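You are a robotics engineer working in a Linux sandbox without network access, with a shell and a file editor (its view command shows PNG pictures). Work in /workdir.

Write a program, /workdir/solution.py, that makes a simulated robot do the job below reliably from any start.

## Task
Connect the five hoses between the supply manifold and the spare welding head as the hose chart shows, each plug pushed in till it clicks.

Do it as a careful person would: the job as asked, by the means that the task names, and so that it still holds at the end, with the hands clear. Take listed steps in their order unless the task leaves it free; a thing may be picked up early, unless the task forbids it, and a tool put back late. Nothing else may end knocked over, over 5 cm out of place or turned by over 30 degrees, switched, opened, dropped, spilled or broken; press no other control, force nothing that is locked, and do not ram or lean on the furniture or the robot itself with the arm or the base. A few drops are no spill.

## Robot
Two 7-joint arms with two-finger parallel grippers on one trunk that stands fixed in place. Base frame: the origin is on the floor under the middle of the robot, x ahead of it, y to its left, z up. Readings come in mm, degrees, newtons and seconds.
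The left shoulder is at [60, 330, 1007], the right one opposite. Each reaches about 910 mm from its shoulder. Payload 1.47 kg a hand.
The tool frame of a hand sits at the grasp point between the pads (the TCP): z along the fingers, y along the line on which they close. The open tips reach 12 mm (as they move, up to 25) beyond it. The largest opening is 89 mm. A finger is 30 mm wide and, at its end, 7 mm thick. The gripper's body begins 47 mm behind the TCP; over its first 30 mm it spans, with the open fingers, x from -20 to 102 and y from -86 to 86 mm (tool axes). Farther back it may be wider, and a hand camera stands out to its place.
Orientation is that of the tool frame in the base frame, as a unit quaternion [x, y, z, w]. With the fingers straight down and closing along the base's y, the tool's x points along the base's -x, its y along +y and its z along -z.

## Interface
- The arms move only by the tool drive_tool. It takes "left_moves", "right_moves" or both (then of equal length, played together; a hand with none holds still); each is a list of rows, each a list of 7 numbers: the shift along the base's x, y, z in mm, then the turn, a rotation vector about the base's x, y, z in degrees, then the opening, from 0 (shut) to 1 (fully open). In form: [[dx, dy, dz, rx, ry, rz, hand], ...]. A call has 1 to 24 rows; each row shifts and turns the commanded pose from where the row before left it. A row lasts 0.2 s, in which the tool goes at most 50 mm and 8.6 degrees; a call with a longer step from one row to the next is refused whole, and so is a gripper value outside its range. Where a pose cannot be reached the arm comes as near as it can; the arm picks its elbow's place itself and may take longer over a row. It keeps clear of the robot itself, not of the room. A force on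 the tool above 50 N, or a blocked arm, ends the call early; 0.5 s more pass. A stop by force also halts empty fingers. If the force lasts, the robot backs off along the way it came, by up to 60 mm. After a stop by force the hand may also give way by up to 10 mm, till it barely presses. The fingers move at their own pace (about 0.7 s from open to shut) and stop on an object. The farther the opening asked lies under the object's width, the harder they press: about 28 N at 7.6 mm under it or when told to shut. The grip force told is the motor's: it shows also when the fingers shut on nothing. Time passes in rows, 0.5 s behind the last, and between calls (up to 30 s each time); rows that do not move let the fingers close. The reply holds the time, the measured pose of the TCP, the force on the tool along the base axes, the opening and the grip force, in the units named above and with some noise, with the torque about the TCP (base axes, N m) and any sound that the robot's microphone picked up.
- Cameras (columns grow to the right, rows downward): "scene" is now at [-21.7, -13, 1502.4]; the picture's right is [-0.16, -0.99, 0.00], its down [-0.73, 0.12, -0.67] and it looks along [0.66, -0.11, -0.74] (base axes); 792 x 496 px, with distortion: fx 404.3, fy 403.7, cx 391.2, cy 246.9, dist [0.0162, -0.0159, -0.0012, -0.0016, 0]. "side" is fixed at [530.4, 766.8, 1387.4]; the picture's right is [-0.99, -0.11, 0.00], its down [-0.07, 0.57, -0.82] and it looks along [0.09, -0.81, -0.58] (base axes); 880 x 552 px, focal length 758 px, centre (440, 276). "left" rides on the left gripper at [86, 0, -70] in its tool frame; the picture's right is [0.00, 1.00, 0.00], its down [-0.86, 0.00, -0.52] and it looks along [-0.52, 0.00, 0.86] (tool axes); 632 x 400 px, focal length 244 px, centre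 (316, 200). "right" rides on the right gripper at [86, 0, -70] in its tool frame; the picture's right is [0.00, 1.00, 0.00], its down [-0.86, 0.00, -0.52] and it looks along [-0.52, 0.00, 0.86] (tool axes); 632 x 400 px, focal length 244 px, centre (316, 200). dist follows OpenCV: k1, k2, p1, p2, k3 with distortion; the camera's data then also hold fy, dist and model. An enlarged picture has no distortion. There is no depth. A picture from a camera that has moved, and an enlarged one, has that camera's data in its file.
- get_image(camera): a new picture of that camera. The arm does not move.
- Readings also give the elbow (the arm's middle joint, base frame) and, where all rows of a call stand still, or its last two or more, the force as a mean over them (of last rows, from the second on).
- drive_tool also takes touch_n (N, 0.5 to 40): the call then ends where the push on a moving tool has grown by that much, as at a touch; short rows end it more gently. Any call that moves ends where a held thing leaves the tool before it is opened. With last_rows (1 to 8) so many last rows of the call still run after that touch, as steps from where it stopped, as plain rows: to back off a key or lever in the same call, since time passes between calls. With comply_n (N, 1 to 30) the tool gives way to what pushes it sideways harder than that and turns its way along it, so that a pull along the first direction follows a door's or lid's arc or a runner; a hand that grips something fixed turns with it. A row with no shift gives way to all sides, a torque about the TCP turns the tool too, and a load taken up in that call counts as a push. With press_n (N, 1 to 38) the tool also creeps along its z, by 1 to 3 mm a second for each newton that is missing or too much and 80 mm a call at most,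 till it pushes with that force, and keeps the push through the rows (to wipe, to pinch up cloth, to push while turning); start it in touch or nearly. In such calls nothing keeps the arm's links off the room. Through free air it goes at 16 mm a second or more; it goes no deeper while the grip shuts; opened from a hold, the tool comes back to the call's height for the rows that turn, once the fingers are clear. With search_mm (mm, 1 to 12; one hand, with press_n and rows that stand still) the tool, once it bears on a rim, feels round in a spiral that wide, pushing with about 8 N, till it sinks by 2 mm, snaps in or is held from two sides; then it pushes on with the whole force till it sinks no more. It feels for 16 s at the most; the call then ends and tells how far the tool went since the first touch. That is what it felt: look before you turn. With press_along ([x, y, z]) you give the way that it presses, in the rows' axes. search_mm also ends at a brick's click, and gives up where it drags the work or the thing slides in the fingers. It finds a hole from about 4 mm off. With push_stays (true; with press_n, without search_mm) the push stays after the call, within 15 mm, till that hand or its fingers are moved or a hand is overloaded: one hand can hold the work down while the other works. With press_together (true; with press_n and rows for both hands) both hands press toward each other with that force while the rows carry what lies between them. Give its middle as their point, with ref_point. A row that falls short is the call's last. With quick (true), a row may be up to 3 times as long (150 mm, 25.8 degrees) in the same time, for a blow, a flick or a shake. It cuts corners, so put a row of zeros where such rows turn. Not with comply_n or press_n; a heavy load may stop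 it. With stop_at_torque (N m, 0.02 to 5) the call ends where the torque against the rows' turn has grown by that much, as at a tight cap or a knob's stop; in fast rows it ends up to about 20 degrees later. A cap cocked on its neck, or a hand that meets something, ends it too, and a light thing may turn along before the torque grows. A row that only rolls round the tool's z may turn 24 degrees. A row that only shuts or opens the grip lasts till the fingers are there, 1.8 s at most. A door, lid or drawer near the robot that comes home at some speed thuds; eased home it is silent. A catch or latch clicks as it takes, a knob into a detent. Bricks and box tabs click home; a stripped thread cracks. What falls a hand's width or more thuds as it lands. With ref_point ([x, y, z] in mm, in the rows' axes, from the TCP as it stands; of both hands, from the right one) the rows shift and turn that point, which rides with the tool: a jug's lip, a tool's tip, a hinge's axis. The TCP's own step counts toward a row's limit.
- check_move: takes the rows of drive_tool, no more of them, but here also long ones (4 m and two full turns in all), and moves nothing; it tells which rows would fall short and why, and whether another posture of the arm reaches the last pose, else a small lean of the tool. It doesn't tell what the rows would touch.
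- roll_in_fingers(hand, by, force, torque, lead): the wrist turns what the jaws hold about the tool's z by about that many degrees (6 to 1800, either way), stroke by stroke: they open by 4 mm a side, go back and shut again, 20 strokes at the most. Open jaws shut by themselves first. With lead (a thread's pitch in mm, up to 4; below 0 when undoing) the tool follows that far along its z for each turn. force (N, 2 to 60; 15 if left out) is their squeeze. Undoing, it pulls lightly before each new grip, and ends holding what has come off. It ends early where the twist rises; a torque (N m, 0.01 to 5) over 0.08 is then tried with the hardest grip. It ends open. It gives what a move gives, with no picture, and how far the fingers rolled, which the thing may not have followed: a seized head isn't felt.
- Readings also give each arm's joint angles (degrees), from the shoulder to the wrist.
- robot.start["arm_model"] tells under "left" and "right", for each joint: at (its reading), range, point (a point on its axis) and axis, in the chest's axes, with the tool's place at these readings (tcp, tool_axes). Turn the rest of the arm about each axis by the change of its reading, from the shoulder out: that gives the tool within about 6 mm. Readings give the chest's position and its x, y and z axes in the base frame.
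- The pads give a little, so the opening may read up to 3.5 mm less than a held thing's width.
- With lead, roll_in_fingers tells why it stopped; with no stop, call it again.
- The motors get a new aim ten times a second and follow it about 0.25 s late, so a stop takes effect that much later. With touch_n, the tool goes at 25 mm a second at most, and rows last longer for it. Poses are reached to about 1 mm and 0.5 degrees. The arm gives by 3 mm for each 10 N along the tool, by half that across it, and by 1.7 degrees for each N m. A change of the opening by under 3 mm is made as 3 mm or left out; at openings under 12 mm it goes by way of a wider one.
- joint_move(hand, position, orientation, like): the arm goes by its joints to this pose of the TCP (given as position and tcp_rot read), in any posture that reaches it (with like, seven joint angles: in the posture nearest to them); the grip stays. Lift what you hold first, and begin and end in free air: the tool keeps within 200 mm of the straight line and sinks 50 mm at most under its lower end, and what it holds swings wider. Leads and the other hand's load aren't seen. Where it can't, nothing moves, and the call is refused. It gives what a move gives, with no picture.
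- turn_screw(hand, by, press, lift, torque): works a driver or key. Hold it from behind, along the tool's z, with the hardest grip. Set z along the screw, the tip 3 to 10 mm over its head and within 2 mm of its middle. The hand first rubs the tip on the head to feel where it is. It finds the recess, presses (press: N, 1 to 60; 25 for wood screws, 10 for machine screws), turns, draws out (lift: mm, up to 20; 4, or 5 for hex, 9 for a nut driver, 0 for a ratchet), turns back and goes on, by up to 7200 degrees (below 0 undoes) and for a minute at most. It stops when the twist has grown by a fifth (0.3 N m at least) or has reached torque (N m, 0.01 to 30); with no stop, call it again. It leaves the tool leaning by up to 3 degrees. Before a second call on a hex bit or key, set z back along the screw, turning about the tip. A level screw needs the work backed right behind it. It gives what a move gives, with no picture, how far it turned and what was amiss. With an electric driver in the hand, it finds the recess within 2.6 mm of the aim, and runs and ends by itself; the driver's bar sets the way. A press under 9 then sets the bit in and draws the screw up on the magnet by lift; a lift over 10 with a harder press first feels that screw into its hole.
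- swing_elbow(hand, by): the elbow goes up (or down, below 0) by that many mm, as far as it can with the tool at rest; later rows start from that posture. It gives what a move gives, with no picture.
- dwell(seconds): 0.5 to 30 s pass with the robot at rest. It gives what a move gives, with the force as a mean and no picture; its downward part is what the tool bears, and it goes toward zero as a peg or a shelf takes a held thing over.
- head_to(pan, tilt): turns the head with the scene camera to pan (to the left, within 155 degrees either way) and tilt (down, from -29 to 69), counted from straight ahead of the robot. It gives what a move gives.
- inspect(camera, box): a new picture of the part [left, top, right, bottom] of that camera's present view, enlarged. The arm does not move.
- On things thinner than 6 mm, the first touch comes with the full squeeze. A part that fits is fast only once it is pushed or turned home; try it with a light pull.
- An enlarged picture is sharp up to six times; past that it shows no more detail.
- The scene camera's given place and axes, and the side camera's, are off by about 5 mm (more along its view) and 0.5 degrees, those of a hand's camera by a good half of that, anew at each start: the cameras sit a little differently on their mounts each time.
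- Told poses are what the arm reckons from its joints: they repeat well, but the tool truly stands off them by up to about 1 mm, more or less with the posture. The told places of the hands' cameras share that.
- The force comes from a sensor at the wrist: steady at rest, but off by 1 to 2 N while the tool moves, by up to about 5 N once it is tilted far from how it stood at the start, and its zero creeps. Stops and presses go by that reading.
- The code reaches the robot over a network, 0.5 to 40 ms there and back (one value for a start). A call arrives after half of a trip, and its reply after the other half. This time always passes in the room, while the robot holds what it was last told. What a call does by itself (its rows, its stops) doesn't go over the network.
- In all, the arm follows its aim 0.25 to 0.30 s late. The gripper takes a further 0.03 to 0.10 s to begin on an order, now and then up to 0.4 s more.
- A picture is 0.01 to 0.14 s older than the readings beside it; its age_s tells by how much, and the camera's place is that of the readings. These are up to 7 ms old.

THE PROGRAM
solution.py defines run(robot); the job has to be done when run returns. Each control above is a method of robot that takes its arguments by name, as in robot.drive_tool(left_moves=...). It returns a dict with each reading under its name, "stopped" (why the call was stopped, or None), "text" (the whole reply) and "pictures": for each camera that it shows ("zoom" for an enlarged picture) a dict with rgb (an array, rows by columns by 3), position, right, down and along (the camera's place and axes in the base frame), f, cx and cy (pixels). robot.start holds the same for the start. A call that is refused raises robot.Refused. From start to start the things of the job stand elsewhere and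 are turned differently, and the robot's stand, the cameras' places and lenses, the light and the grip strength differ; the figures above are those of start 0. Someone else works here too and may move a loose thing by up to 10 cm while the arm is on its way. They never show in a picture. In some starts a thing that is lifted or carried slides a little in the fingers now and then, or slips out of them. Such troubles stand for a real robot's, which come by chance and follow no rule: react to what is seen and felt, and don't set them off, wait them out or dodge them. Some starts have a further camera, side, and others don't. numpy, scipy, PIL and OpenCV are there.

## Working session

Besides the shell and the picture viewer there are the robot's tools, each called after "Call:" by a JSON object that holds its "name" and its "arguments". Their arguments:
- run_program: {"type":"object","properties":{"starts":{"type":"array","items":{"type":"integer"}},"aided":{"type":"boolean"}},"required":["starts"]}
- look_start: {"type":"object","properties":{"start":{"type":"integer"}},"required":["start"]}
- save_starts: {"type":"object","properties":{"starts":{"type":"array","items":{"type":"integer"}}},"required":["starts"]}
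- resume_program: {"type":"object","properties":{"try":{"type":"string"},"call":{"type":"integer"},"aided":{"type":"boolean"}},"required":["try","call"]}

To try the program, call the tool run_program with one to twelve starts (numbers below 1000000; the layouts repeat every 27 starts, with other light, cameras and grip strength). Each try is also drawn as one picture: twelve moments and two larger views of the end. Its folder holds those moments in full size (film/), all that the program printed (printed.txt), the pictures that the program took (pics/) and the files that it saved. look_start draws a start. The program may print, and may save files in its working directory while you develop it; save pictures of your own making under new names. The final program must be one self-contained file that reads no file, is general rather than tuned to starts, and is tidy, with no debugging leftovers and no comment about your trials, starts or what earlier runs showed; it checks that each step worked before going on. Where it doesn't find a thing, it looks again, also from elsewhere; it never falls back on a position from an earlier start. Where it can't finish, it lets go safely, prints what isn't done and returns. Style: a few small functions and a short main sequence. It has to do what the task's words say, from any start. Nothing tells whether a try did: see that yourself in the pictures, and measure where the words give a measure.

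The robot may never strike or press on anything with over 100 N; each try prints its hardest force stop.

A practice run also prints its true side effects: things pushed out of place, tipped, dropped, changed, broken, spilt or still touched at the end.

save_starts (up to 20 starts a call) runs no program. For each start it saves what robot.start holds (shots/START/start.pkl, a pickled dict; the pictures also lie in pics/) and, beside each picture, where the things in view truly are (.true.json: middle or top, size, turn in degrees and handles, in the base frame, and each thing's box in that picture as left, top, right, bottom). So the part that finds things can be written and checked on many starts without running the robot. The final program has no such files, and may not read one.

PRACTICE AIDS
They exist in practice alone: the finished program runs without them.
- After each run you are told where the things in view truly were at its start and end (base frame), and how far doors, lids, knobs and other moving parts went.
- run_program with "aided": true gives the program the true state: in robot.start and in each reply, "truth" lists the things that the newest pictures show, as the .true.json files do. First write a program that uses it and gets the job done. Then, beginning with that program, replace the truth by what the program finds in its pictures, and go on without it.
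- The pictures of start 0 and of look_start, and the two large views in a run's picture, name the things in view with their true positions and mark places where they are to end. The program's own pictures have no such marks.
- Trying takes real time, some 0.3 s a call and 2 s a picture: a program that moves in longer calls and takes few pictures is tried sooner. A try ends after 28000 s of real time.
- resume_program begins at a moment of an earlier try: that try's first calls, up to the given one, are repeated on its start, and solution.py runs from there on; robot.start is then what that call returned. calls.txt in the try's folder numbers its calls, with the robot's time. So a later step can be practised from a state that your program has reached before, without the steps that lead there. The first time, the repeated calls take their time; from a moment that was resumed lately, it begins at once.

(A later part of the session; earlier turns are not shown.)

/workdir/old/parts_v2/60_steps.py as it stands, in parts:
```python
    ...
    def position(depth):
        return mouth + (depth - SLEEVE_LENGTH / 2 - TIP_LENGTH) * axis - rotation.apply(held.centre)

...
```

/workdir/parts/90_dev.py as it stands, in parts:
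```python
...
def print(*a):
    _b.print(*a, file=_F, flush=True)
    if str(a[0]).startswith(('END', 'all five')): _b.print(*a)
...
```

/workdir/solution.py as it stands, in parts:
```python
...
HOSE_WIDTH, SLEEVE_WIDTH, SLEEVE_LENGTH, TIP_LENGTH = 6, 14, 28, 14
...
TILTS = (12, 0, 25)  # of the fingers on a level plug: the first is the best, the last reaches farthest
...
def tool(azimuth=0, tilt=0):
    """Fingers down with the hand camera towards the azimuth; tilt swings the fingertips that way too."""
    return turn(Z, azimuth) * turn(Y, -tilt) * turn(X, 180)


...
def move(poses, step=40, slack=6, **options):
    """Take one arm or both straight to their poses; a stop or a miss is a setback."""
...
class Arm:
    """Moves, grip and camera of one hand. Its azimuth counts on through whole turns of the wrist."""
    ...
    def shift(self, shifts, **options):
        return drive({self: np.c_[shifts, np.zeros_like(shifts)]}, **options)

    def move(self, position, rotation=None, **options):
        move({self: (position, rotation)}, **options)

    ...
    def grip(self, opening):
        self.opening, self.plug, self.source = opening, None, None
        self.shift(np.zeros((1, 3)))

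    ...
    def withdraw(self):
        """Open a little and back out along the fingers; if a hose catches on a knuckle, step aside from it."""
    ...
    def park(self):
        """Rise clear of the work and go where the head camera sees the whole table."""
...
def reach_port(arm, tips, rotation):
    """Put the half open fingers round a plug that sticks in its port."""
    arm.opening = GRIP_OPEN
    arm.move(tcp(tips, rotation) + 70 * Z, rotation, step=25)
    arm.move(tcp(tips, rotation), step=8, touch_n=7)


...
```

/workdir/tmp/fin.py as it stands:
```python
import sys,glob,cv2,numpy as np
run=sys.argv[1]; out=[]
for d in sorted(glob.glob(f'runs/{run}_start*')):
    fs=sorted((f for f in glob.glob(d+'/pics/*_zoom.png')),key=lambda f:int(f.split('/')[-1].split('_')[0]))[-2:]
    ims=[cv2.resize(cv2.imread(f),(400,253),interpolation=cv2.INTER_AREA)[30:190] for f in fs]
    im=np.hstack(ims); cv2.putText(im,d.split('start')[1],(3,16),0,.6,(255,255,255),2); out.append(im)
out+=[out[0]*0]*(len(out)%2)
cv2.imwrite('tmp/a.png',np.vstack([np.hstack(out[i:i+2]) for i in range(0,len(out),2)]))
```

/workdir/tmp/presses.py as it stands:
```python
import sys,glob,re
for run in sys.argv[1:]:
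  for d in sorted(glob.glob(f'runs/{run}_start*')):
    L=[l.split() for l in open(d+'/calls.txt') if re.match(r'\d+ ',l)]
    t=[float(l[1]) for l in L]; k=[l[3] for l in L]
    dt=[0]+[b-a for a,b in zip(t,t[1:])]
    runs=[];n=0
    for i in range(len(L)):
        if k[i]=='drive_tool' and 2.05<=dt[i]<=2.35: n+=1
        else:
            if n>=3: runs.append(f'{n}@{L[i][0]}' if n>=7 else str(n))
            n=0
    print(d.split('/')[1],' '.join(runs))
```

Call:
{"name": "run_program", "arguments": {"starts": [239,240,241,242,243,244,245,246,247,248,249,250], "aided": false}}

```text
start 239: the program ran to its end; ended at 1140 s after 467 calls; force stops 0; side effects: none; picture: runs/045_start239/film.png
truly, at the start (base frame, mm): blue hose middle [624.0, 196.0, 745.0]; blue hose plug middle [690.0, 43.0, 747.0], turned 3.0 degrees; blue hose plug middle [644.0, 36.0, 747.0], turned 7.0 degrees; red hose middle [696.0, -213.0, 747.0]; red hose plug middle [641.0, -74.0, 747.0], turned -154.0 degrees; red hose plug middle [679.0, -48.0, 748.0], turned -176.0 degrees; green hose middle [530.0, 230.0, 743.0]; green hose plug middle [639.0, 106.0, 747.0], turned 32.0 degrees; green hose plug middle [601.0, 81.0, 747.0], turned 33.0 degrees; yellow hose middle [621.0, -264.0, 744.0]; yellow hose plug middle [547.0, -116.0, 747.0], turned 89.0 degrees; yellow hose plug middle [591.0, -102.0, 747.0], turned -171.0 degrees; white hose middle [741.0, -414.0, 744.0]; white hose plug middle [586.0, -470.0, 747.0], turned -131.0 degrees; white hose plug middle [576.0, -425.0, 747.0], turned 168.0 degrees
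truly, at the end (base frame, mm): blue hose middle [581.0, 102.0, 776.0]; blue hose plug middle [718.0, 268.0, 798.0], turned -89.0 degrees; blue hose plug middle [718.0, -64.0, 798.0], turned 89.0 degrees; red hose middle [585.0, 62.0, 767.0]; red hose plug middle [718.0, -112.0, 797.0], turned 81.0 degrees; red hose plug middle [718.0, 220.0, 798.0], turned -89.0 degrees; green hose middle [625.0, 78.0, 790.0]; green hose plug middle [718.0, 316.0, 798.0], turned -88.0 degrees; green hose plug middle [718.0, -160.0, 798.0], turned -81.0 degrees; yellow hose middle [586.0, -38.0, 785.0]; yellow hose plug middle [718.0, -208.0, 798.0], turned 77.0 degrees; yellow hose plug middle [718.0, 124.0, 798.0], turned -90.0 degrees; white hose middle [618.0, -42.0, 798.0]; white hose plug middle [718.0, -256.0, 798.0], turned -74.0 degrees; white hose plug middle [718.0, 172.0, 798.0], turned -90.0 degrees
all five hoses are connected

start 240: the program ran to its end; ended at 1370 s after 553 calls; force stops 0; side effects: none; picture: runs/045_start240/film.png
truly, at the start (base frame, mm): blue hose middle [656.0, 199.0, 744.0]; blue hose plug middle [684.0, 37.0, 747.0], turned -138.0 degrees; blue hose plug middle [638.0, 35.0, 747.0], turned -35.0 degrees; red hose middle [686.0, -184.0, 748.0]; red hose plug middle [650.0, -51.0, 747.0], turned -148.0 degrees; red hose plug middle [641.0, -21.0, 748.0], turned -50.0 degrees; green hose middle [528.0, 259.0, 744.0]; green hose plug middle [568.0, 99.0, 747.0], turned -134.0 degrees; green hose plug middle [523.0, 94.0, 747.0], turned -31.0 degrees; yellow hose middle [579.0, -157.0, 744.0]; yellow hose plug middle [517.0, -4.0, 747.0], turned 141.0 degrees; yellow hose plug middle [561.0, 7.0, 747.0],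 turned 83.0 degrees; white hose middle [782.0, -462.0, 744.0]; white hose plug middle [617.0, -471.0, 747.0], turned 125.0 degrees; white hose plug middle [621.0, -425.0, 747.0], turned -132.0 degrees
truly, at the end (base frame, mm): blue hose middle [583.0, 100.0, 775.0]; blue hose plug middle [718.0, -64.0, 798.0], turned -91.0 degrees; blue hose plug middle [718.0, 268.0, 798.0], turned 91.0 degrees; red hose middle [586.0, 52.0, 771.0]; red hose plug middle [718.0, -112.0, 798.0], turned -92.0 degrees; red hose plug middle [718.0, 220.0, 798.0], turned 91.0 degrees; green hose middle [639.0, 77.0, 800.0]; green hose plug middle [718.0, 315.0, 798.0], turned -88.0 degrees; green hose plug middle [718.0, -160.0, 798.0], turned -91.0 degrees; yellow hose middle [582.0, -40.0, 777.0]; yellow hose plug middle [718.0, 124.0, 798.0], turned -88.0 degrees; yellow hose plug middle [718.0, -208.0, 798.0], turned 89.0 degrees; white hose middle [621.0, -45.0, 803.0]; white hose plug middle [718.0, -256.0, 798.0], turned -95.0 degrees; white hose plug middle [718.0, 172.0, 798.0], turned -89.0 degrees
all five hoses are connected

start 241: the program ran to its end; ended at 1191 s after 472 calls; force stops 0; side effects: none; picture: runs/045_start241/film.png
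truly, at the start (base frame, mm): blue hose middle [701.0, 182.0, 744.0]; blue hose plug middle [733.0, 20.0, 747.0], turned -137.0 degrees; blue hose plug middle [687.0, 18.0, 747.0], turned -34.0 degrees; red hose middle [586.0, -213.0, 744.0]; red hose plug middle [650.0, -61.0, 747.0], turned 151.0 degrees; red hose plug middle [663.0, -73.0, 747.0], turned 160.0 degrees; green hose middle [524.0, 265.0, 744.0]; green hose plug middle [578.0, 109.0, 747.0], turned -10.0 degrees; green hose plug middle [533.0, 101.0, 747.0], turned 6.0 degrees; yellow hose middle [529.0, -222.0, 746.0]; yellow hose plug middle [521.0, -57.0, 747.0], turned -3.0 degrees; yellow hose plug middle [535.0, -63.0, 747.0], turned 7.0 degrees; white hose middle [698.0, -470.0, 744.0]; white hose plug middle [541.0, -423.0, 747.0], turned 154.0 degrees; white hose plug middle [560.0, -382.0, 747.0], turned 170.0 degrees
truly, at the end (base frame, mm): blue hose middle [583.0, 100.0, 774.0]; blue hose plug middle [718.0, -64.0, 798.0], turned -92.0 degrees; blue hose plug middle [718.0, 268.0, 798.0], turned 93.0 degrees; red hose middle [582.0, 50.0, 777.0]; red hose plug middle [718.0, -112.0, 798.0], turned -91.0 degrees; red hose plug middle [718.0, 220.0, 798.0], turned 93.0 degrees; green hose middle [623.0, 78.0, 795.0]; green hose plug middle [718.0, 316.0, 798.0], turned -89.0 degrees; green hose plug middle [718.0, -159.0, 798.0], turned 88.0 degrees; yellow hose middle [586.0, -36.0, 780.0]; yellow hose plug middle [718.0, -208.0, 798.0], turned -91.0 degrees; yellow hose plug middle [718.0, 124.0, 798.0], turned 91.0 degrees; white hose middle [603.0, -44.0, 791.0]; white hose plug middle [718.0, 172.0, 798.0], turned -89.0 degrees; white hose plug middle [718.0, -256.0, 798.0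], turned -86.0 degrees
setback: the right hand did not arrive (stopped in row 6 (right hand): the held thing left the tool; the commanded pose is now the measured one)
all five hoses are connected

start 242: the program ran to its end; ended at 1047 s after 441 calls; force stops 0; side effects: none; picture: runs/045_start242/film.png
truly, at the start (base frame, mm): blue hose middle [609.0, 227.0, 748.0]; blue hose plug middle [704.0, 94.0, 747.0], turned 21.0 degrees; blue hose plug middle [663.0, 73.0, 747.0], turned 27.0 degrees; red hose middle [620.0, -228.0, 745.0]; red hose plug middle [659.0, -70.0, 747.0], turned 75.0 degrees; red hose plug middle [683.0, -81.0, 749.0], turned -135.0 degrees; green hose middle [622.0, 352.0, 744.0]; green hose plug middle [595.0, 189.0, 747.0], turned -102.0 degrees; green hose plug middle [552.0, 203.0, 747.0], turned -175.0 degrees; yellow hose middle [521.0, -65.0, 743.0]; yellow hose plug middle [565.0, 98.0, 747.0], turned -20.0 degrees; yellow hose plug middle [604.0, 72.0, 747.0], turned -20.0 degrees; white hose middle [782.0, -369.0, 744.0]; white hose plug middle [646.0, -463.0, 747.0], turned 157.0 degrees; white hose plug middle [626.0, -421.0, 747.0], turned -101.0 degrees
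truly, at the end (base frame, mm): blue hose middle [594.0, 76.0, 782.0]; blue hose plug middle [718.0, 268.0, 798.0], turned -89.0 degrees; blue hose plug middle [718.0, -64.0, 798.0], turned 90.0 degrees; red hose middle [585.0, 52.0, 770.0]; red hose plug middle [718.0, -112.0, 798.0], turned -91.0 degrees; red hose plug middle [718.0, 220.0, 798.0], turned -112.0 degrees; green hose middle [633.0, 80.0, 800.0]; green hose plug middle [718.0, -159.0, 798.0], turned 88.0 degrees; green hose plug middle [718.0, 315.0, 798.0], turned -84.0 degrees; yellow hose middle [588.0, -47.0, 766.0]; yellow hose plug middle [718.0, -208.0, 798.0], turned 90.0 degrees; yellow hose plug middle [718.0, 124.0, 798.0], turned -79.0 degrees; white hose middle [617.0, -40.0, 803.0]; white hose plug middle [718.0, -256.0, 798.0], turned -83.0 degrees; white hose plug middle [718.0, 172.0, 798.0], turned -90.0 degrees
all five hoses are connected

start 243: the program ran to its end; ended at 1080 s after 441 calls; force stops 0; side effects: none; picture: runs/045_start243/film.png
truly, at the start (base frame, mm): blue hose middle [695.0, 156.0, 746.0]; blue hose plug middle [771.0, 22.0, 747.0], turned -30.0 degrees; blue hose plug middle [731.0, 43.0, 747.0], turned 149.0 degrees; red hose middle [672.0, -244.0, 744.0]; red hose plug middle [634.0, -102.0, 747.0], turned -150.0 degrees; red hose plug middle [673.0, -79.0, 747.0], turned 37.0 degrees; green hose middle [630.0, 154.0, 744.0]; green hose plug middle [686.0, -1.0, 747.0], turned -36.0 degrees; green hose plug middle [641.0, -11.0, 747.0], turned -126.0 degrees; yellow hose middle [570.0, -135.0, 744.0]; yellow hose plug middle [525.0, 23.0, 747.0], turned 48.0 degrees; yellow hose plug middle [570.0, 29.0, 747.0],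 turned 151.0 degrees; white hose middle [781.0, -374.0, 744.0]; white hose plug middle [625.0, -425.0, 747.0], turned -92.0 degrees; white hose plug middle [617.0, -380.0, 747.0], turned 100.0 degrees
truly, at the end (base frame, mm): blue hose middle [608.0, 108.0, 771.0]; blue hose plug middle [718.0, -64.0, 798.0], turned -156.0 degrees; blue hose plug middle [718.0, 268.0, 798.0], turned 90.0 degrees; red hose middle [607.0, 62.0, 769.0]; red hose plug middle [718.0, -112.0, 798.0], turned -68.0 degrees; red hose plug middle [718.0, 220.0, 798.0], turned -90.0 degrees; green hose middle [626.0, 78.0, 800.0]; green hose plug middle [718.0, -159.0, 798.0], turned -93.0 degrees; green hose plug middle [718.0, 315.0, 798.0], turned 92.0 degrees; yellow hose middle [584.0, -41.0, 781.0]; yellow hose plug middle [718.0, 124.0, 798.0], turned -91.0 degrees; yellow hose plug middle [718.0, -208.0, 798.0], turned 90.0 degrees; white hose middle [615.0, -43.0, 806.0]; white hose plug middle [718.0, -256.0, 798.0], turned -52.0 degrees; white hose plug middle [718.0, 172.0, 798.0], turned -89.0 degrees
all five hoses are connected

start 244: the program ran to its end; ended at 1016 s after 418 calls; force stops 0; side effects: none; picture: runs/045_start244/film.png
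truly, at the start (base frame, mm): blue hose middle [622.0, 285.0, 744.0]; blue hose plug middle [690.0, 135.0, 747.0], turned -123.0 degrees; blue hose plug middle [646.0, 122.0, 747.0], turned -21.0 degrees; red hose middle [655.0, -107.0, 744.0]; red hose plug middle [576.0, 41.0, 747.0], turned -175.0 degrees; red hose plug middle [622.0, 46.0, 747.0], turned 7.0 degrees; green hose middle [528.0, 337.0, 744.0]; green hose plug middle [575.0, 179.0, 747.0], turned -131.0 degrees; green hose plug middle [529.0, 172.0, 747.0], turned -29.0 degrees; yellow hose middle [642.0, -200.0, 744.0]; yellow hose plug middle [556.0, -67.0, 747.0], turned -147.0 degrees; yellow hose plug middle [594.0, -40.0, 747.0], turned 37.0 degrees; white hose middle [762.0, -518.0, 744.0]; white hose plug middle [604.0, -469.0, 747.0], turned 66.0 degrees; white hose plug middle [624.0, -428.0, 747.0], turned 67.0 degrees
truly, at the end (base frame, mm): blue hose middle [584.0, 98.0, 779.0]; blue hose plug middle [718.0, -64.0, 798.0], turned 90.0 degrees; blue hose plug middle [718.0, 268.0, 798.0], turned -78.0 degrees; red hose middle [624.0, 65.0, 788.0]; red hose plug middle [718.0, 220.0, 798.0], turned -91.0 degrees; red hose plug middle [718.0, -112.0, 798.0], turned -90.0 degrees; green hose middle [636.0, 80.0, 800.0]; green hose plug middle [718.0, -160.0, 798.0], turned 89.0 degrees; green hose plug middle [718.0, 315.0, 798.0], turned -92.0 degrees; yellow hose middle [589.0, -39.0, 787.0]; yellow hose plug middle [718.0, -208.0, 798.0], turned -68.0 degrees; yellow hose plug middle [718.0, 124.0, 798.0], turned -92.0 degrees; white hose middle [618.0, -41.0, 805.0]; white hose plug middle [716.0, -256.0, 798.0], turned -83.0 degrees; white hose plug middle [718.0, 172.0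, 798.0], turned -89.0 degrees
all five hoses are connected

start 245: the program ran to its end; ended at 1248 s after 509 calls; force stops 0; side effects: none; picture: runs/045_start245/film.png
truly, at the start (base frame, mm): blue hose middle [700.0, 157.0, 744.0]; blue hose plug middle [788.0, 16.0, 747.0], turned 5.0 degrees; blue hose plug middle [742.0, 11.0, 747.0], turned -173.0 degrees; red hose middle [594.0, -140.0, 744.0]; red hose plug middle [595.0, 25.0, 747.0], turned 117.0 degrees; red hose plug middle [641.0, 18.0, 747.0], turned 60.0 degrees; green hose middle [698.0, 242.0, 746.0]; green hose plug middle [688.0, 74.0, 747.0], turned -3.0 degrees; green hose plug middle [649.0, 100.0, 747.0], turned 125.0 degrees; yellow hose middle [675.0, -256.0, 745.0]; yellow hose plug middle [655.0, -93.0, 747.0], turned -1.0 degrees; yellow hose plug middle [692.0, -93.0, 747.0], turned 0.0 degrees; white hose middle [739.0, -340.0, 744.0]; white hose plug middle [608.0, -442.0, 747.0], turned 124.0 degrees; white hose plug middle [585.0, -395.0, 747.0], turned 26.0 degrees
truly, at the end (base frame, mm): blue hose middle [593.0, 112.0, 774.0]; blue hose plug middle [718.0, -64.0, 798.0], turned -90.0 degrees; blue hose plug middle [718.0, 268.0, 798.0], turned 92.0 degrees; red hose middle [581.0, 50.0, 775.0]; red hose plug middle [718.0, 220.0, 798.0], turned -90.0 degrees; red hose plug middle [718.0, -112.0, 798.0], turned 87.0 degrees; green hose middle [625.0, 80.0, 794.0]; green hose plug middle [718.0, -160.0, 798.0], turned -92.0 degrees; green hose plug middle [718.0, 316.0, 798.0], turned 91.0 degrees; yellow hose middle [582.0, -42.0, 777.0]; yellow hose plug middle [718.0, -208.0, 798.0], turned -90.0 degrees; yellow hose plug middle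 [718.0, 124.0, 798.0], turned 93.0 degrees; white hose middle [619.0, -42.0, 792.0]; white hose plug middle [718.0, -256.0, 798.0], turned -84.0 degrees; white hose plug middle [718.0, 172.0, 798.0], turned -90.0 degrees
setback: no place to grip the red hose where it was seen
setback: no place to grip the red hose where it was seen
all five hoses are connected

start 246: the program ran to its end; ended at 1159 s after 469 calls; force stops 0; side effects: none; picture: runs/045_start246/film.png
truly, at the start (base frame, mm): blue hose middle [701.0, 126.0, 744.0]; blue hose plug middle [803.0, 14.0, 747.0], turned -19.0 degrees; blue hose plug middle [759.0, 28.0, 747.0], turned 163.0 degrees; red hose middle [702.0, -197.0, 744.0]; red hose plug middle [641.0, -57.0, 747.0], turned -147.0 degrees; red hose plug middle [679.0, -31.0, 747.0], turned 38.0 degrees; green hose middle [554.0, 305.0, 744.0]; green hose plug middle [597.0, 146.0, 747.0], turned -35.0 degrees; green hose plug middle [551.0, 141.0, 747.0], turned -127.0 degrees; yellow hose middle [596.0, -90.0, 744.0]; yellow hose plug middle [631.0, 55.0, 747.0], turned 177.0 degrees; yellow hose plug middle [677.0, 54.0, 747.0], turned 1.0 degrees; white hose middle [729.0, -350.0, 744.0]; white hose plug middle [602.0, -452.0, 747.0], turned -74.0 degrees; white hose plug middle [576.0, -414.0, 747.0], turned -86.0 degrees
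truly, at the end (base frame, mm): blue hose middle [596.0, 108.0, 776.0]; blue hose plug middle [718.0, 268.0, 798.0], turned -90.0 degrees; blue hose plug middle [718.0, -64.0, 798.0], turned 90.0 degrees; red hose middle [589.0, 48.0, 774.0]; red hose plug middle [718.0, -112.0, 798.0], turned -91.0 degrees; red hose plug middle [718.0, 220.0, 798.0], turned 91.0 degrees; green hose middle [641.0, 81.0, 800.0]; green hose plug middle [718.0, -160.0, 798.0], turned 89.0 degrees; green hose plug middle [718.0, 316.0, 798.0], turned -93.0 degrees; yellow hose middle [589.0, -36.0, 780.0]; yellow hose plug middle [718.0, 124.0, 798.0], turned -88.0 degrees; yellow hose plug middle [718.0, -208.0, 798.0], turned 88.0 degrees; white hose middle [613.0, -42.0, 801.0]; white hose plug middle [718.0, -256.0, 798.0], turned -75.0 degrees; white hose plug middle [718.0, 172.0, 798.0], turned -89.0 degrees
all five hoses are connected

start 247: the program ran to its end; ended at 1304 s after 539 calls; force stops 0; side effects: none; picture: runs/045_start247/film.png
truly, at the start (base frame, mm): blue hose middle [659.0, 76.0, 763.0]; blue hose plug middle [735.0, 35.0, 747.0], turned -27.0 degrees; blue hose plug middle [693.0, 58.0, 750.0], turned -38.0 degrees; red hose middle [695.0, -221.0, 744.0]; red hose plug middle [629.0, -72.0, 747.0], turned -172.0 degrees; red hose plug middle [672.0, -55.0, 747.0], turned 175.0 degrees; green hose middle [665.0, 181.0, 744.0]; green hose plug middle [609.0, 26.0, 747.0], turned 154.0 degrees; green hose plug middle [568.0, 48.0, 747.0], turned -28.0 degrees; yellow hose middle [494.0, -171.0, 739.0]; yellow hose plug middle [539.0, -13.0, 747.0], turned -27.0 degrees; yellow hose plug middle [581.0, -32.0, 747.0],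 turned -25.0 degrees; white hose middle [739.0, -390.0, 744.0]; white hose plug middle [585.0, -448.0, 747.0], turned 136.0 degrees; white hose plug middle [575.0, -404.0, 747.0], turned -109.0 degrees
truly, at the end (base frame, mm): blue hose middle [694.0, 97.0, 773.0]; blue hose plug middle [718.0, -64.0, 798.0], turned -90.0 degrees; blue hose plug middle [718.0, 268.0, 798.0], turned 88.0 degrees; red hose middle [585.0, 51.0, 775.0]; red hose plug middle [718.0, -112.0, 798.0], turned -91.0 degrees; red hose plug middle [718.0, 220.0, 798.0], turned 91.0 degrees; green hose middle [626.0, 80.0, 790.0]; green hose plug middle [718.0, 315.0, 798.0], turned -86.0 degrees; green hose plug middle [718.0, -160.0, 798.0], turned 89.0 degrees; yellow hose middle [588.0, -38.0, 767.0]; yellow hose plug middle [718.0, -208.0, 798.0], turned -87.0 degrees; yellow hose plug middle [718.0, 124.0, 798.0], turned -90.0 degrees; white hose middle [619.0, -42.0, 796.0]; white hose plug middle [718.0, -256.0, 798.0], turned -81.0 degrees; white hose plug middle [718.0, 172.0, 798.0], turned -90.0 degrees
setback: the hanging blue plug cannot be taken
all five hoses are connected

start 248: the program ran to its end; ended at 1111 s after 470 calls; force stops 0; side effects: none; picture: runs/045_start248/film.png
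truly, at the start (base frame, mm): blue hose middle [701.0, 283.0, 744.0]; blue hose plug middle [688.0, 116.0, 747.0], turned -135.0 degrees; blue hose plug middle [645.0, 132.0, 747.0], turned 166.0 degrees; red hose middle [696.0, -224.0, 744.0]; red hose plug middle [647.0, -81.0, 747.0], turned -155.0 degrees; red hose plug middle [687.0, -58.0, 747.0], turned -179.0 degrees; green hose middle [512.0, 243.0, 743.0]; green hose plug middle [568.0, 88.0, 747.0], turned 12.0 degrees; green hose plug middle [523.0, 78.0, 747.0], turned 12.0 degrees; yellow hose middle [584.0, -223.0, 744.0]; yellow hose plug middle [543.0, -64.0, 747.0], turned 46.0 degrees; yellow hose plug middle [589.0, -59.0, 747.0], turned 149.0 degrees; white hose middle [722.0, -491.0, 744.0]; white hose plug middle [573.0, -421.0, 747.0], turned 84.0 degrees; white hose plug middle [598.0, -382.0, 747.0], turned -160.0 degrees
truly, at the end (base frame, mm): blue hose middle [586.0, 106.0, 774.0]; blue hose plug middle [718.0, -64.0, 798.0], turned -91.0 degrees; blue hose plug middle [718.0, 268.0, 798.0], turned 91.0 degrees; red hose middle [586.0, 59.0, 772.0]; red hose plug middle [718.0, -112.0, 798.0], turned 76.0 degrees; red hose plug middle [718.0, 220.0, 798.0], turned -90.0 degrees; green hose middle [622.0, 77.0, 791.0]; green hose plug middle [718.0, 316.0, 798.0], turned -88.0 degrees; green hose plug middle [718.0, -159.0, 798.0], turned 60.0 degrees; yellow hose middle [587.0, -38.0, 793.0]; yellow hose plug middle [718.0, -208.0, 798.0], turned -60.0 degrees; yellow hose plug middle [718.0, 124.0, 798.0], turned -90.0 degrees; white hose middle [616.0, -42.0, 799.0]; white hose plug middle [717.0, -256.0, 798.0], turned -92.0 degrees; white hose plug middle [718.0, 172.0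, 798.0], turned -90.0 degrees
setback: the fingers closed to 3.5 mm instead of on the blue hose
all five hoses are connected

start 249: the program ran to its end; ended at 954 s after 390 calls; force stops 0; side effects: none; picture: runs/045_start249/film.png
truly, at the start (base frame, mm): blue hose middle [709.0, 242.0, 744.0]; blue hose plug middle [716.0, 74.0, 747.0], turned -23.0 degrees; blue hose plug middle [673.0, 90.0, 747.0], turned 160.0 degrees; red hose middle [603.0, -122.0, 744.0]; red hose plug middle [552.0, 36.0, 747.0], turned 168.0 degrees; red hose plug middle [597.0, 28.0, 747.0], turned -9.0 degrees; green hose middle [504.0, 268.0, 743.0]; green hose plug middle [560.0, 113.0, 747.0], turned 12.0 degrees; green hose plug middle [515.0, 103.0, 747.0], turned 13.0 degrees; yellow hose middle [535.0, -241.0, 744.0]; yellow hose plug middle [525.0, -76.0, 747.0], turned 161.0 degrees; yellow hose plug middle [571.0, -80.0, 747.0], turned -4.0 degrees; white hose middle [804.0, -371.0, 744.0]; white hose plug middle [671.0, -468.0, 747.0], turned 158.0 degrees; white hose plug middle [649.0, -428.0, 747.0], turned -99.0 degrees
truly, at the end (base frame, mm): blue hose middle [588.0, 110.0, 775.0]; blue hose plug middle [718.0, -64.0, 798.0], turned -93.0 degrees; blue hose plug middle [718.0, 268.0, 798.0], turned 91.0 degrees; red hose middle [589.0, 48.0, 778.0]; red hose plug middle [718.0, 220.0, 798.0], turned -86.0 degrees; red hose plug middle [718.0, -112.0, 798.0], turned 88.0 degrees; green hose middle [626.0, 79.0, 796.0]; green hose plug middle [718.0, 316.0, 798.0], turned -98.0 degrees; green hose plug middle [718.0, -160.0, 798.0], turned 89.0 degrees; yellow hose middle [584.0, -46.0, 786.0]; yellow hose plug middle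 [718.0, -208.0, 798.0], turned 90.0 degrees; yellow hose plug middle [718.0, 124.0, 798.0], turned -77.0 degrees; white hose middle [606.0, -43.0, 783.0]; white hose plug middle [718.0, 172.0, 798.0], turned -89.0 degrees; white hose plug middle [718.0, -256.0, 798.0], turned -75.0 degrees
all five hoses are connected

start 250: the program ran to its end; ended at 1680 s after 722 calls; force stops 0; side effects: none; picture: runs/045_start250/film.png
truly, at the start (base frame, mm): blue hose middle [601.0, 273.0, 745.0]; blue hose plug middle [671.0, 125.0, 747.0], turned -161.0 degrees; blue hose plug middle [607.0, 106.0, 747.0], turned -175.0 degrees; red hose middle [524.0, -118.0, 743.0]; red hose plug middle [568.0, 41.0, 747.0], turned -24.0 degrees; red hose plug middle [610.0, 22.0, 747.0], turned -24.0 degrees; green hose middle [576.0, 341.0, 746.0]; green hose plug middle [597.0, 177.0, 753.0], turned -9.0 degrees; green hose plug middle [503.0, 184.0, 747.0], turned -18.0 degrees; yellow hose middle [664.0, -151.0, 747.0]; yellow hose plug middle [667.0, -33.0, 747.0], turned 53.0 degrees; yellow hose plug middle [703.0, -4.0, 747.0], turned 38.0 degrees; white hose middle [697.0, -444.0, 744.0]; white hose plug middle [534.0, -423.0, 747.0], turned 115.0 degrees; white hose plug middle [546.0, -379.0, 747.0], turned -143.0 degrees
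truly, at the end (base frame, mm): blue hose middle [583.0, 105.0, 778.0]; blue hose plug middle [718.0, -64.0, 798.0], turned -90.0 degrees; blue hose plug middle [718.0, 268.0, 798.0], turned 90.0 degrees; red hose middle [586.0, 50.0, 765.0]; red hose plug middle [718.0, -112.0, 798.0], turned 91.0 degrees; red hose plug middle [717.0, 220.0, 798.0], turned -84.0 degrees; green hose middle [636.0, 78.0, 778.0]; green hose plug middle [718.0, -159.0, 798.0], turned -93.0 degrees; green hose plug middle [718.0, 315.0, 798.0], turned 93.0 degrees; yellow hose middle [642.0, -24.0, 794.0]; yellow hose plug middle [718.0, 124.0, 798.0], turned -91.0 degrees; yellow hose plug middle [718.0, -208.0, 797.0], turned 81.0 degrees; white hose middle [618.0, -42.0, 797.0]; white hose plug middle [718.0, -256.0, 798.0], turned -98.0 degrees; white hose plug middle [718.0, 172.0, 798.0], turned -90.0 degrees
setback: the hanging yellow plug cannot be taken
setback: no place to grip the green hose where it was seen
setback: no place to grip the green hose where it was seen
all five hoses are connected
```

```bash
cd /workdir && python3 tmp/presses.py 045; python3 tmp/fin.py 045; sed -n '372,420p' runs/045_start244/calls.txt | cut -c1-200; ls runs/045_start244/pics | tail -12
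```

```text
045_start239 3 3 3 7@164 6 3 4 3 3 3 4
045_start240 3 3 3 4 4 3 3 3 4 3 3
045_start241 3 3 3 3 3 3 3 3 4 3
045_start242 3 3 3 3 3 3 3 3 4 3
045_start243 3 3 5 3 5 3 4 3 4 3
045_start244 3 4 3 5 3 3 3 5 3 3
045_start245 3 5 3 3 5 3 5 3 3 3
045_start246 3 3 5 5 3 3 3 5 5 3
045_start247 3 3 3 4 3 3 3 3 3 3
045_start248 3 3 3 3 3 3 3 5 3 3
045_start249 3 3 3 3 3 3 3 4 3 3
045_start250 3 3 3 4 3 3 4 3 3 3
372 910.7 s dwell
373 910.7 s inspect
374 912.7 s drive_tool
375 913.7 s dwell
376 913.7 s inspect
377 915.2 s drive_tool
378 919.8 s drive_tool
379 920.9 s drive_tool
380 930.8 s drive_tool
381 940.6 s drive_tool
382 943.1 s drive_tool
383 949.9 s drive_tool
384 952.0 s drive_tool
385 953.0 s dwell
386 953.0 s inspect
387 954.3 s drive_tool
388 955.5 s drive_tool
389 956.9 s drive_tool
390 961.4 s drive_tool
391 963.5 s drive_tool
392 965.6 s drive_tool
393 967.7 s drive_tool
394 969.5 s drive_tool
395 973.6 s drive_tool
396 976.6 s drive_tool
397 977.6 s dwell
398 977.7 s inspect
399 979.0 s drive_tool
400 980.0 s drive_tool
401 982.1 s drive_tool
402 985.4 s drive_tool
403 987.5 s drive_tool
404 989.6 s drive_tool
405 991.8 s drive_tool
406 993.5 s drive_tool
407 997.6 s drive_tool
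408 1000.5 s drive_tool
409 1000.5 s inspect
410 1000.6 s inspect
411 1004.2 s drive_tool
412 1005.2 s dwell
413 1005.2 s inspect
414 1008.0 s drive_tool
415 1011.7 s drive_tool
416 1012.7 s dwell
417 1012.7 s inspect
418 1015.6 s drive_tool
436_zoom.json
436_zoom.png
448_zoom.json
448_zoom.png
460_zoom.json
460_zoom.png
461_zoom.json
461_zoom.png
464_zoom.json
464_zoom.png
468_zoom.json
468_zoom.png
```

View /workdir/tmp/a.png

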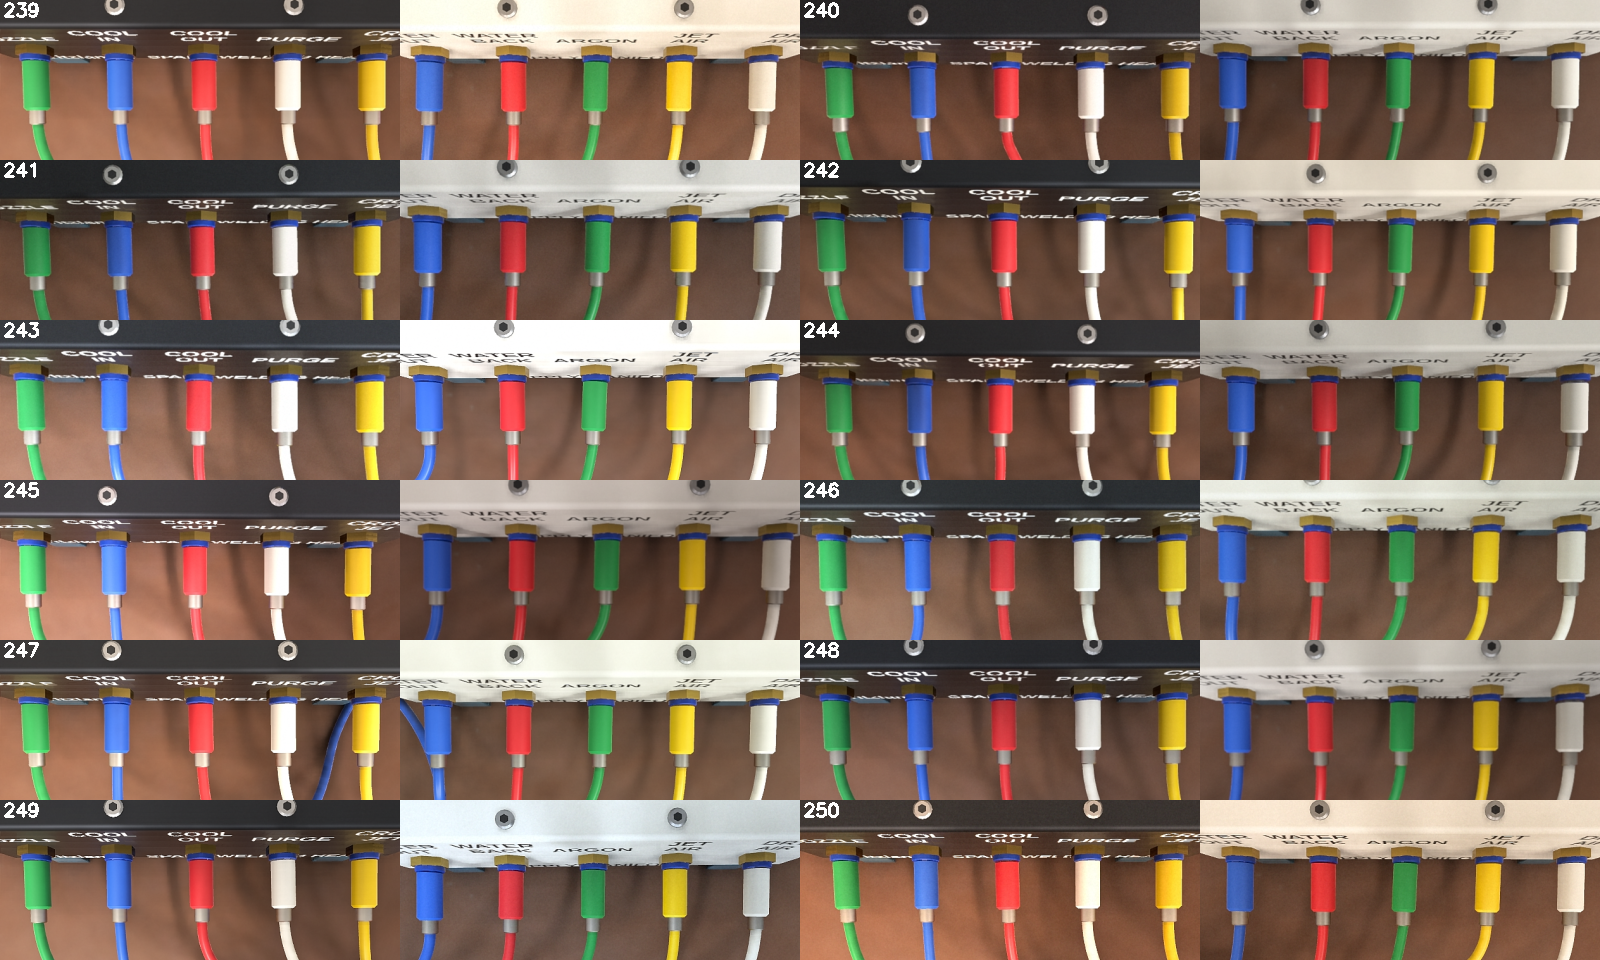

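```bash
cd /workdir && cat parts/90_dev.py | head -80; cat parts/40_arm.py; sed -n 68,84p parts/30_plugs.py
```

```text
# ======== dev logging ========
import time as _time, builtins as _b
np.set_printoptions(precision=2, suppress=True, linewidth=200)
_LIMIT = 2000
_T0 = _time.time(); _N = [0]; _CLK = [0]; _P = [0]; _F = open('log.txt', 'w'); _TR = [[]]
def print(*a):
    _b.print(*a, file=_F, flush=True)
    if str(a[0]).startswith(('END', 'all five')): _b.print(*a)
def _fmt(v):
    if isinstance(v, Plug): return 'Plug(%s yaw%.1f pitch%.1f %.2f)' % (v.centre.round(1), bearing(v.axis), np.degrees(np.arcsin(v.axis[2])), v.score)
    if isinstance(v, Spot): return 'Spot(%.1f %s %s->%s %s az%.0f tilt%.0f %s) hang%.0f' % (v.cost, v.colour, v.hand, 'plug' if v.plug else 'HOSE', v.tips[:2].round(), bearing(v.rotation.apply(X)), np.degrees(np.arccos(min(1, -v.rotation.apply(Z)[2]))), _fmt(v.plug), v.hang)
    if isinstance(v, Block): return 'Block(%s yaw %.2f)' % (v.mouths[2], bearing(v.axis))
    if isinstance(v, Rotation): return 'az%.0f' % bearing(v.apply(X))
    if isinstance(v, (list, tuple)): return '[' + ', '.join(map(_fmt, v)) + ']'
    return str(v)
def _log(*a): print('  #%d t%.0f' % (_N[0], _CLK[0]), *a)
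def _wrap(owner, name):
    f = getattr(owner, name) if owner else globals()[name]
    def g(*a, **k):
        r = f(*a, **k); extra = ''
        if name == 'fit_sleeve' and _TR[0]:
            t = min(_TR[0], key=lambda t: np.linalg.norm(np.array(t['centre']) - r.centre))
            extra = 'ERR %s tilt %s' % ((r.centre + 6 * r.axis - t['centre']).round(1), t.get('tilt'))
        if name == 'best_spot': extra = 'covered %s' % list(a[0].covered)
        _log(name, '->', _fmt(r), extra); return r
    setattr(owner, name, g) if owner else globals().__setitem__(name, g)
for _n in 'camera_error fit_ports confirm_spot fit_sleeve recheck_plug push_home seat_gap'.split(): _wrap(None, _n)
_wrap(Bench, 'best_spot')
_init = Setback.__init__
Setback.__init__ = lambda s, m: (_log('RAISE', m[:70]), _init(s, m))[1]
class _Robot:
    def __init__(s, r): s.r = r; s.start = r.start
    def __getattr__(s, n):
        if n == 'Refused': return s.r.Refused
        def f(**k):
            try: r = getattr(s.r, n)(**k)
            except s.r.Refused as e:
                _log('REFUSED', n, e); raise
            if _CLK[0] > _LIMIT: raise TimeoutError
            _N[0] += 1; _CLK[0] = r.get('clock', _CLK[0])
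            extra = [l[:110].replace('the force on the tool changed by as much as was asked','TOUCH') for l in r['text'].split('\n') if l and not l.startswith(('left_', 'right_', 'chest', 'head pan', 'clock', 'left joints', 'right joints'))]
            if any('heard' in e and 'snap' not in e for e in extra): _log('SOUND', extra)
            if n == 'drive_tool':
              for h in [h for h in SIDE if h + '_moves' in k]:
                rows = np.array(k[h + '_moves'])
                print('      .%d t%.0f %s n%d d%s %s-> %s F%s gap%.1f q%s %s' % (_N[0], _CLK[0], h[0], len(rows), rows[:, :3].sum(0).round(1), 'T%s ' % k['touch_n'] if 'touch_n' in k else 'P%s ' % k['press_n'] if 'press_n' in k else '',
                      r[h + '_position'], r[h + '_contact_force'], r[h + '_finger_gap'], np.round(r[h + '_joint angles']).astype(int).tolist(), extra or ''))
            elif n == 'joint_move':
                print('      .%d t%.0f joint_move %s q%s %s' % (_N[0], _CLK[0], k['hand'], np.round(r[k['hand'] + '_joint angles']).astype(int).tolist(), extra or ''))
            else:
                _TR[0] = [t for t in r.get('truth', []) if t['name'].endswith('plug')]
                T = [(t['name'][0], t['centre'], t.get('tilt')) for t in _TR[0] if abs(t['centre'][2] - 747) > 3 and not (t['centre'][0] == 718 and t['centre'][2] == 798)]
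                print('      .%d %s %s' % (_N[0], n, k.get('camera')), 'p%d' % _P[0] if n in ('inspect', 'get_image') else '', T or '')
                _P[0] += n in ('inspect', 'get_image')
            return r
        return f
_run = run
def run(robot):
    with suppress(TimeoutError): _run(_Robot(robot))
    print('END calls', _N[0], 'clock', _CLK[0], 'real', round(_time.time() - _T0))


# ---------------------------------------------------------------- the arms

def drive(rows, **options):
    """Play rows of shifts and turns for one arm or both; returns the last reply, which tells of any stop."""
    robot, count = next((arm.robot, len(own)) for arm, own in rows.items())
    for first in range(0, count, 24):
        moves = {arm.name + "_moves": [[*row, arm.opening / FULL_OPEN] for row in own[first:first + 24].tolist()]
                 for arm, own in rows.items()}
        reply = robot.drive_tool(**moves, **options)
        for arm in rows:
            arm.note(reply)
        if reply["stopped"]:
            break
    return reply


def move(poses, step=40, slack=6, **options):
    """Take one arm or both straight to their poses; a stop or a miss is a setback."""
    rows = {arm: arm.route(*pose, 20) for arm, pose in poses.items()}
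    shift, swing = np.max([np.linalg.norm(own.reshape(-1, 2, 3), axis=2).max(0) for own in rows.values()], 0)
    count = int(20 * max(shift / step, swing / min(7, step / 2))) + 1
    reply = drive({arm: arm.route(*pose, count) for arm, pose in poses.items()}, **options)
    for arm, (position, _) in poses.items():
        if reply["stopped"] or np.linalg.norm(position - arm.position) > slack:
            raise Setback(f"the {arm.name} hand did not arrive ({reply['stopped'] or 'out of reach'})")


def carry(poses, slack=np.inf):
    """Move with a hose or a plug in the fingers, stopping where it catches."""
    move(poses, step=10, slack=slack, touch_n=7)
    for arm in poses:
        if arm.load() == NOTHING:
            raise Setback(f"the hose slipped from the {arm.name} hand")


class Arm:
    """Moves, grip and camera of one hand. Its azimuth counts on through whole turns of the wrist."""

    def __init__(self, robot, name):
        self.robot, self.name, self.side = robot, name, SIDE[name]
        self.opening, self.camera_error = FULL_OPEN, np.zeros(3)
        self.plug = None  # the plug in the fingers, in the tool's axes
        self.hang = FULL_HANG  # how far the hose hangs down from the fingers
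        self.source = None  # the pose at which they took it off the table, till it hangs free
        self.azimuth = self.side * robot.start[name + "_joint angles"][6]
        self.note(robot.start)
        self.first_view = Picture(robot.start["pictures"][name]), self.position, self.rotation

    def note(self, reply):
        self.position = np.array(reply[self.name + "_position"])
        self.rotation = Rotation.from_quat(reply[self.name + "_tcp_rot"])
        self.gap = reply[self.name + "_finger_gap"]
        self.joints = np.array(reply[self.name + "_joint angles"])
        self.azimuth = nearest_turn(azimuth_of(self.rotation), self.azimuth)

    def load(self):
        if self.opening > 0 or self.gap < 1.5:
            return NOTHING
        return PLUG if self.plug and self.gap > 12.5 else HOSE

    def route(self, position, rotation, count):
        """So many rows that lead straight to a pose, the wrist turning the way that its range allows."""
        rotation = self.rotation if rotation is None else rotation
        azimuth = nearest_turn(azimuth_of(rotation), self.azimuth)
        if abs(azimuth - self.azimuth) > 120:
            azimuth = wrist_azimuth(self.name, position, rotation)[0]
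        leans = [(pose * tool(azimuth_of(pose)).inv()).as_rotvec() for pose in (self.rotation, rotation)]
        azimuths = np.linspace([self.azimuth], [azimuth], count + 1)
        poses = Rotation.from_rotvec(np.linspace(*leans, count + 1)) * tool(azimuths)
        shifts = np.tile((position - self.position) / count, (count, 1))
        return np.c_[shifts, (poses[1:] * poses[:-1].inv()).as_rotvec(degrees=True)]

    def shift(self, shifts, **options):
        return drive({self: np.c_[shifts, np.zeros_like(shifts)]}, **options)

    def move(self, position, rotation=None, **options):
        move({self: (position, rotation)}, **options)

    def carry(self, position, rotation=None):
        carry({self: (position, rotation)})

    def grip(self, opening):
        self.opening, self.plug, self.source = opening, None, None
        self.shift(np.zeros((1, 3)))

    def hold(self, plug, colour):
        """Shut the fingers on the sleeve of a plug."""
        self.grip(0)
        if not 13.2 < self.gap < 15.5:
            raise Setback(f"the fingers closed to {self.gap} mm instead of on the {colour} plug")
        held = to_tool(plug, self.position, self.rotation)
        self.plug, self.hang = Plug(held.centre * [1, 0, 1], unit(held.axis * [1, 0, 1]), held.score), FULL_HANG

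    def withdraw(self):
        """Open a little and back out along the fingers; if a hose catches on a knuckle, step aside from it."""
        self.grip(max(GRIP_OPEN, self.opening))
        goal = self.position - 90 * self.rotation.apply(Z)
        for aside in (0, 40, -40):
            with suppress(Setback):
                self.move(goal + aside * self.rotation.apply(Y), step=10, slack=np.inf, touch_n=7)
                return
            with suppress(Setback):
                self.move(self.position + 10 * self.rotation.apply(Z), step=5, touch_n=7)

    def park(self):
        """Rise clear of the work and go where the head camera sees the whole table."""
        if self.position[2] < 890:
            self.move(np.r_[self.position[:2], 900], step=25, slack=np.inf)
        self.opening = FULL_OPEN
        self.move(np.array([340, 480 * self.side, 1000]), tool(), slack=np.inf)
        if abs(self.joints - REST_POSTURE).max() > 45:
            with suppress(self.robot.Refused):
                self.note(self.robot.joint_move(hand=self.name, position=self.position.tolist(),
                                                orientation=tool().as_quat().tolist(), like=REST_POSTURE))
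                self.azimuth = 0

    def retire(self):
        if self.opening < FULL_OPEN:
            self.withdraw()
        with suppress(Setback):
            self.park()

    def look(self, points=None):
        """A picture from the hand camera once the arm has settled, enlarged round the points if there are any."""
        self.note(self.robot.dwell(seconds=0.5))
        if points is None:
            data = self.robot.get_image(camera=self.name)["pictures"][self.name]
        else:
            picture, position, rotation = self.first_view
            box = picture.box(position + (rotation * self.rotation.inv()).apply(points.reshape(-1, 3) - self.position))
            data = self.robot.inspect(camera=self.name, box=box)["pictures"]["zoom"]
        return Picture(data, self.rotation.apply(self.camera_error))


def seat_gap(picture, colour, mouth, axis):
    """How far the plug in a port stands out from its seat, seen from above; None if its back is not seen."""
    view = picture.origin - mouth
    backs = around(mouth - SLEEVE_LENGTH * axis, axis, grid(np.arange(-13, 3, 0.2), np.arange(-3, 3.1, 0.5)), view)
    body, inside, outside = (picture.read(colour, around(backs, axis, grid(along, [-5.7, 5.7]), view)).mean(-1)
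                             for along in ([6, 11, 16, 21], [0.3, 0.7, 1.5, 3], [-0.3, -0.7, -1.5, -3]))
    scores = body * (inside - outside)
    return (mouth - backs[scores.argmax()]) @ axis - SLEEVE_LENGTH if scores.max() > 0.52 else None


def fills_port(picture, colour, mouth, axis):
    """Whether the front of a sleeve is seen at a port, for when a hose hides its back."""
    return min(coverage([picture], colour, mouth, axis, np.arange(-16, -3), [side]) for side in (-4.5, 4.5)) > 0.7
```

```bash
cd /workdir && cmp solution.py old/solution_v12.py && cat old/solution_v12.py > solution.py && cat >> solution.py <<'E'


def run(robot):
    arm = Arm(robot, "right")
    for colour, y, out in (("white", -256, 2), ("yellow", -208, 0)):
        mouth = np.array([726.0, y, 798])
        reach_port(arm, mouth - (out + SLEEVE_LENGTH + 17) * X - 9 * Z, tool(0, TILTS[0]))
        arm.grip(0)
        r = robot.dwell(seconds=0.5)
        x0, f0 = r["right_position"][0], r["right_contact_force"][0]
        print(colour, "gap", arm.gap, "x0", x0, "f0", f0)
        for i in range(14):
            r = arm.shift(np.r_[[-X * 1.0], np.zeros((2, 3))])
            extra = [l[:100] for l in r["text"].split("\n") if "heard" in l or "stopped" in l]
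            print("  pulled %.1f  Fx %.1f gap %.1f" % (x0 - arm.position[0], r["right_contact_force"][0] - f0, arm.gap), extra or "")
            if r["stopped"] or abs(r["right_contact_force"][0] - f0) > 14:
                break
        arm.move(np.r_[x0, arm.position[1:]], step=1, slack=np.inf, touch_n=12)
        arm.withdraw()
    arm.park()
E
sed -i 's/^        arm.move(np.r_\[x0, arm.position\[1:\]\], step=1, slack=np.inf, touch_n=12)/        with suppress(Setback): arm.move(np.r_[x0, arm.position[1:]], step=1, slack=np.inf)/' solution.py && python3 -m py_compile solution.py && tail -5 solution.py; tail -2 runs/045_start244/calls.txt
```

```text
            if r["stopped"] or abs(r["right_contact_force"][0] - f0) > 14:
                break
        with suppress(Setback): arm.move(np.r_[x0, arm.position[1:]], step=1, slack=np.inf)
        arm.withdraw()
    arm.park()
417 1012.7 s inspect
418 1015.6 s drive_tool
```

Call:
{"name": "resume_program", "arguments": {"try": "045_start244", "call": 418, "aided": false}}

```text
start 244: the program crashed; ended at 1016 s after 0 calls; force stops 0; side effects: none; picture: runs/046_start244/film.png
truly, at the start (base frame, mm): blue hose middle [622.0, 285.0, 744.0]; blue hose plug middle [690.0, 135.0, 747.0], turned -123.0 degrees; blue hose plug middle [646.0, 122.0, 747.0], turned -21.0 degrees; red hose middle [655.0, -107.0, 744.0]; red hose plug middle [576.0, 41.0, 747.0], turned -175.0 degrees; red hose plug middle [622.0, 46.0, 747.0], turned 7.0 degrees; green hose middle [528.0, 337.0, 744.0]; green hose plug middle [575.0, 179.0, 747.0], turned -131.0 degrees; green hose plug middle [529.0, 172.0, 747.0], turned -29.0 degrees; yellow hose middle [642.0, -200.0, 744.0]; yellow hose plug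 middle [556.0, -67.0, 747.0], turned -147.0 degrees; yellow hose plug middle [594.0, -40.0, 747.0], turned 37.0 degrees; white hose middle [762.0, -518.0, 744.0]; white hose plug middle [604.0, -469.0, 747.0], turned 66.0 degrees; white hose plug middle [624.0, -428.0, 747.0], turned 67.0 degrees
truly, at the end (base frame, mm): blue hose middle [584.0, 98.0, 779.0]; blue hose plug middle [718.0, -64.0, 798.0], turned 90.0 degrees; blue hose plug middle [718.0, 268.0, 798.0], turned -78.0 degrees; red hose middle [624.0, 65.0, 788.0]; red hose plug middle [718.0, 220.0, 798.0], turned -91.0 degrees; red hose plug middle [718.0, -112.0, 798.0], turned -90.0 degrees; green hose middle [636.0, 80.0, 800.0]; green hose plug middle [718.0, -160.0, 798.0], turned 89.0 degrees; green hose plug middle [718.0, 315.0, 798.0], turned -92.0 degrees; yellow hose middle [589.0, -39.0, 787.0]; yellow hose plug middle [718.0, -208.0, 798.0], turned -68.0 degrees; yellow hose plug middle [718.0, 124.0, 798.0], turned -92.0 degrees; white hose middle [618.0, -41.0, 805.0]; white hose plug middle [716.0, -256.0, 798.0], turned -83.0 degrees; white hose plug middle [718.0, 172.0, 798.0], turned -89.0 degrees
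Traceback (most recent call last):
  File "solution.py", line 1123, in run
    arm = Arm(robot, "right")
  File "solution.py", line 454, in __init__
    self.first_view = Picture(robot.start["pictures"][name]), self.position, self.rotation
                              ~~~~~~~~~~~~~~~~~~~~~~~^^^^^^
KeyError: 'right'
```

```bash
cd /workdir && cp old/solution_v12.py solution.py && cmp solution.py runs/045_start250/solution.py && echo restored
```

```text
restored
```

```bash
cd /workdir && cat old/solution_v12.py > solution.py && cat >> solution.py <<'E'


def run(robot):
    robot.start["pictures"]["right"] = robot.get_image(camera="right")["pictures"]["right"]
    arm = Arm(robot, "right")
    for colour, y, out in (("white", -256, 2), ("yellow", -208, 0)):
        mouth = np.array([726.0, y, 798])
        reach_port(arm, mouth - (out + SLEEVE_LENGTH + 17) * X - 9 * Z, tool(0, TILTS[0]))
        arm.grip(0)
        r = robot.dwell(seconds=0.5)
        x0, f0 = r["right_position"][0], r["right_contact_force"][0]
        print(colour, "gap", arm.gap, "x0", x0, "f0", f0)
        for i in range(14):
            r = arm.shift(np.r_[[-X * 1.0], np.zeros((2, 3))])
            extra = [l[:100] for l in r["text"].split("\n") if "heard" in l or "stopped" in l]
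            print("  pulled %.1f  Fx %.1f gap %.1f" % (x0 - arm.position[0], r["right_contact_force"][0] - f0, arm.gap), extra or "")
            if r["stopped"] or abs(r["right_contact_force"][0] - f0) > 14:
                break
        arm.withdraw()
    arm.park()
E
python3 -m py_compile solution.py && echo ok
```

```text
ok
```

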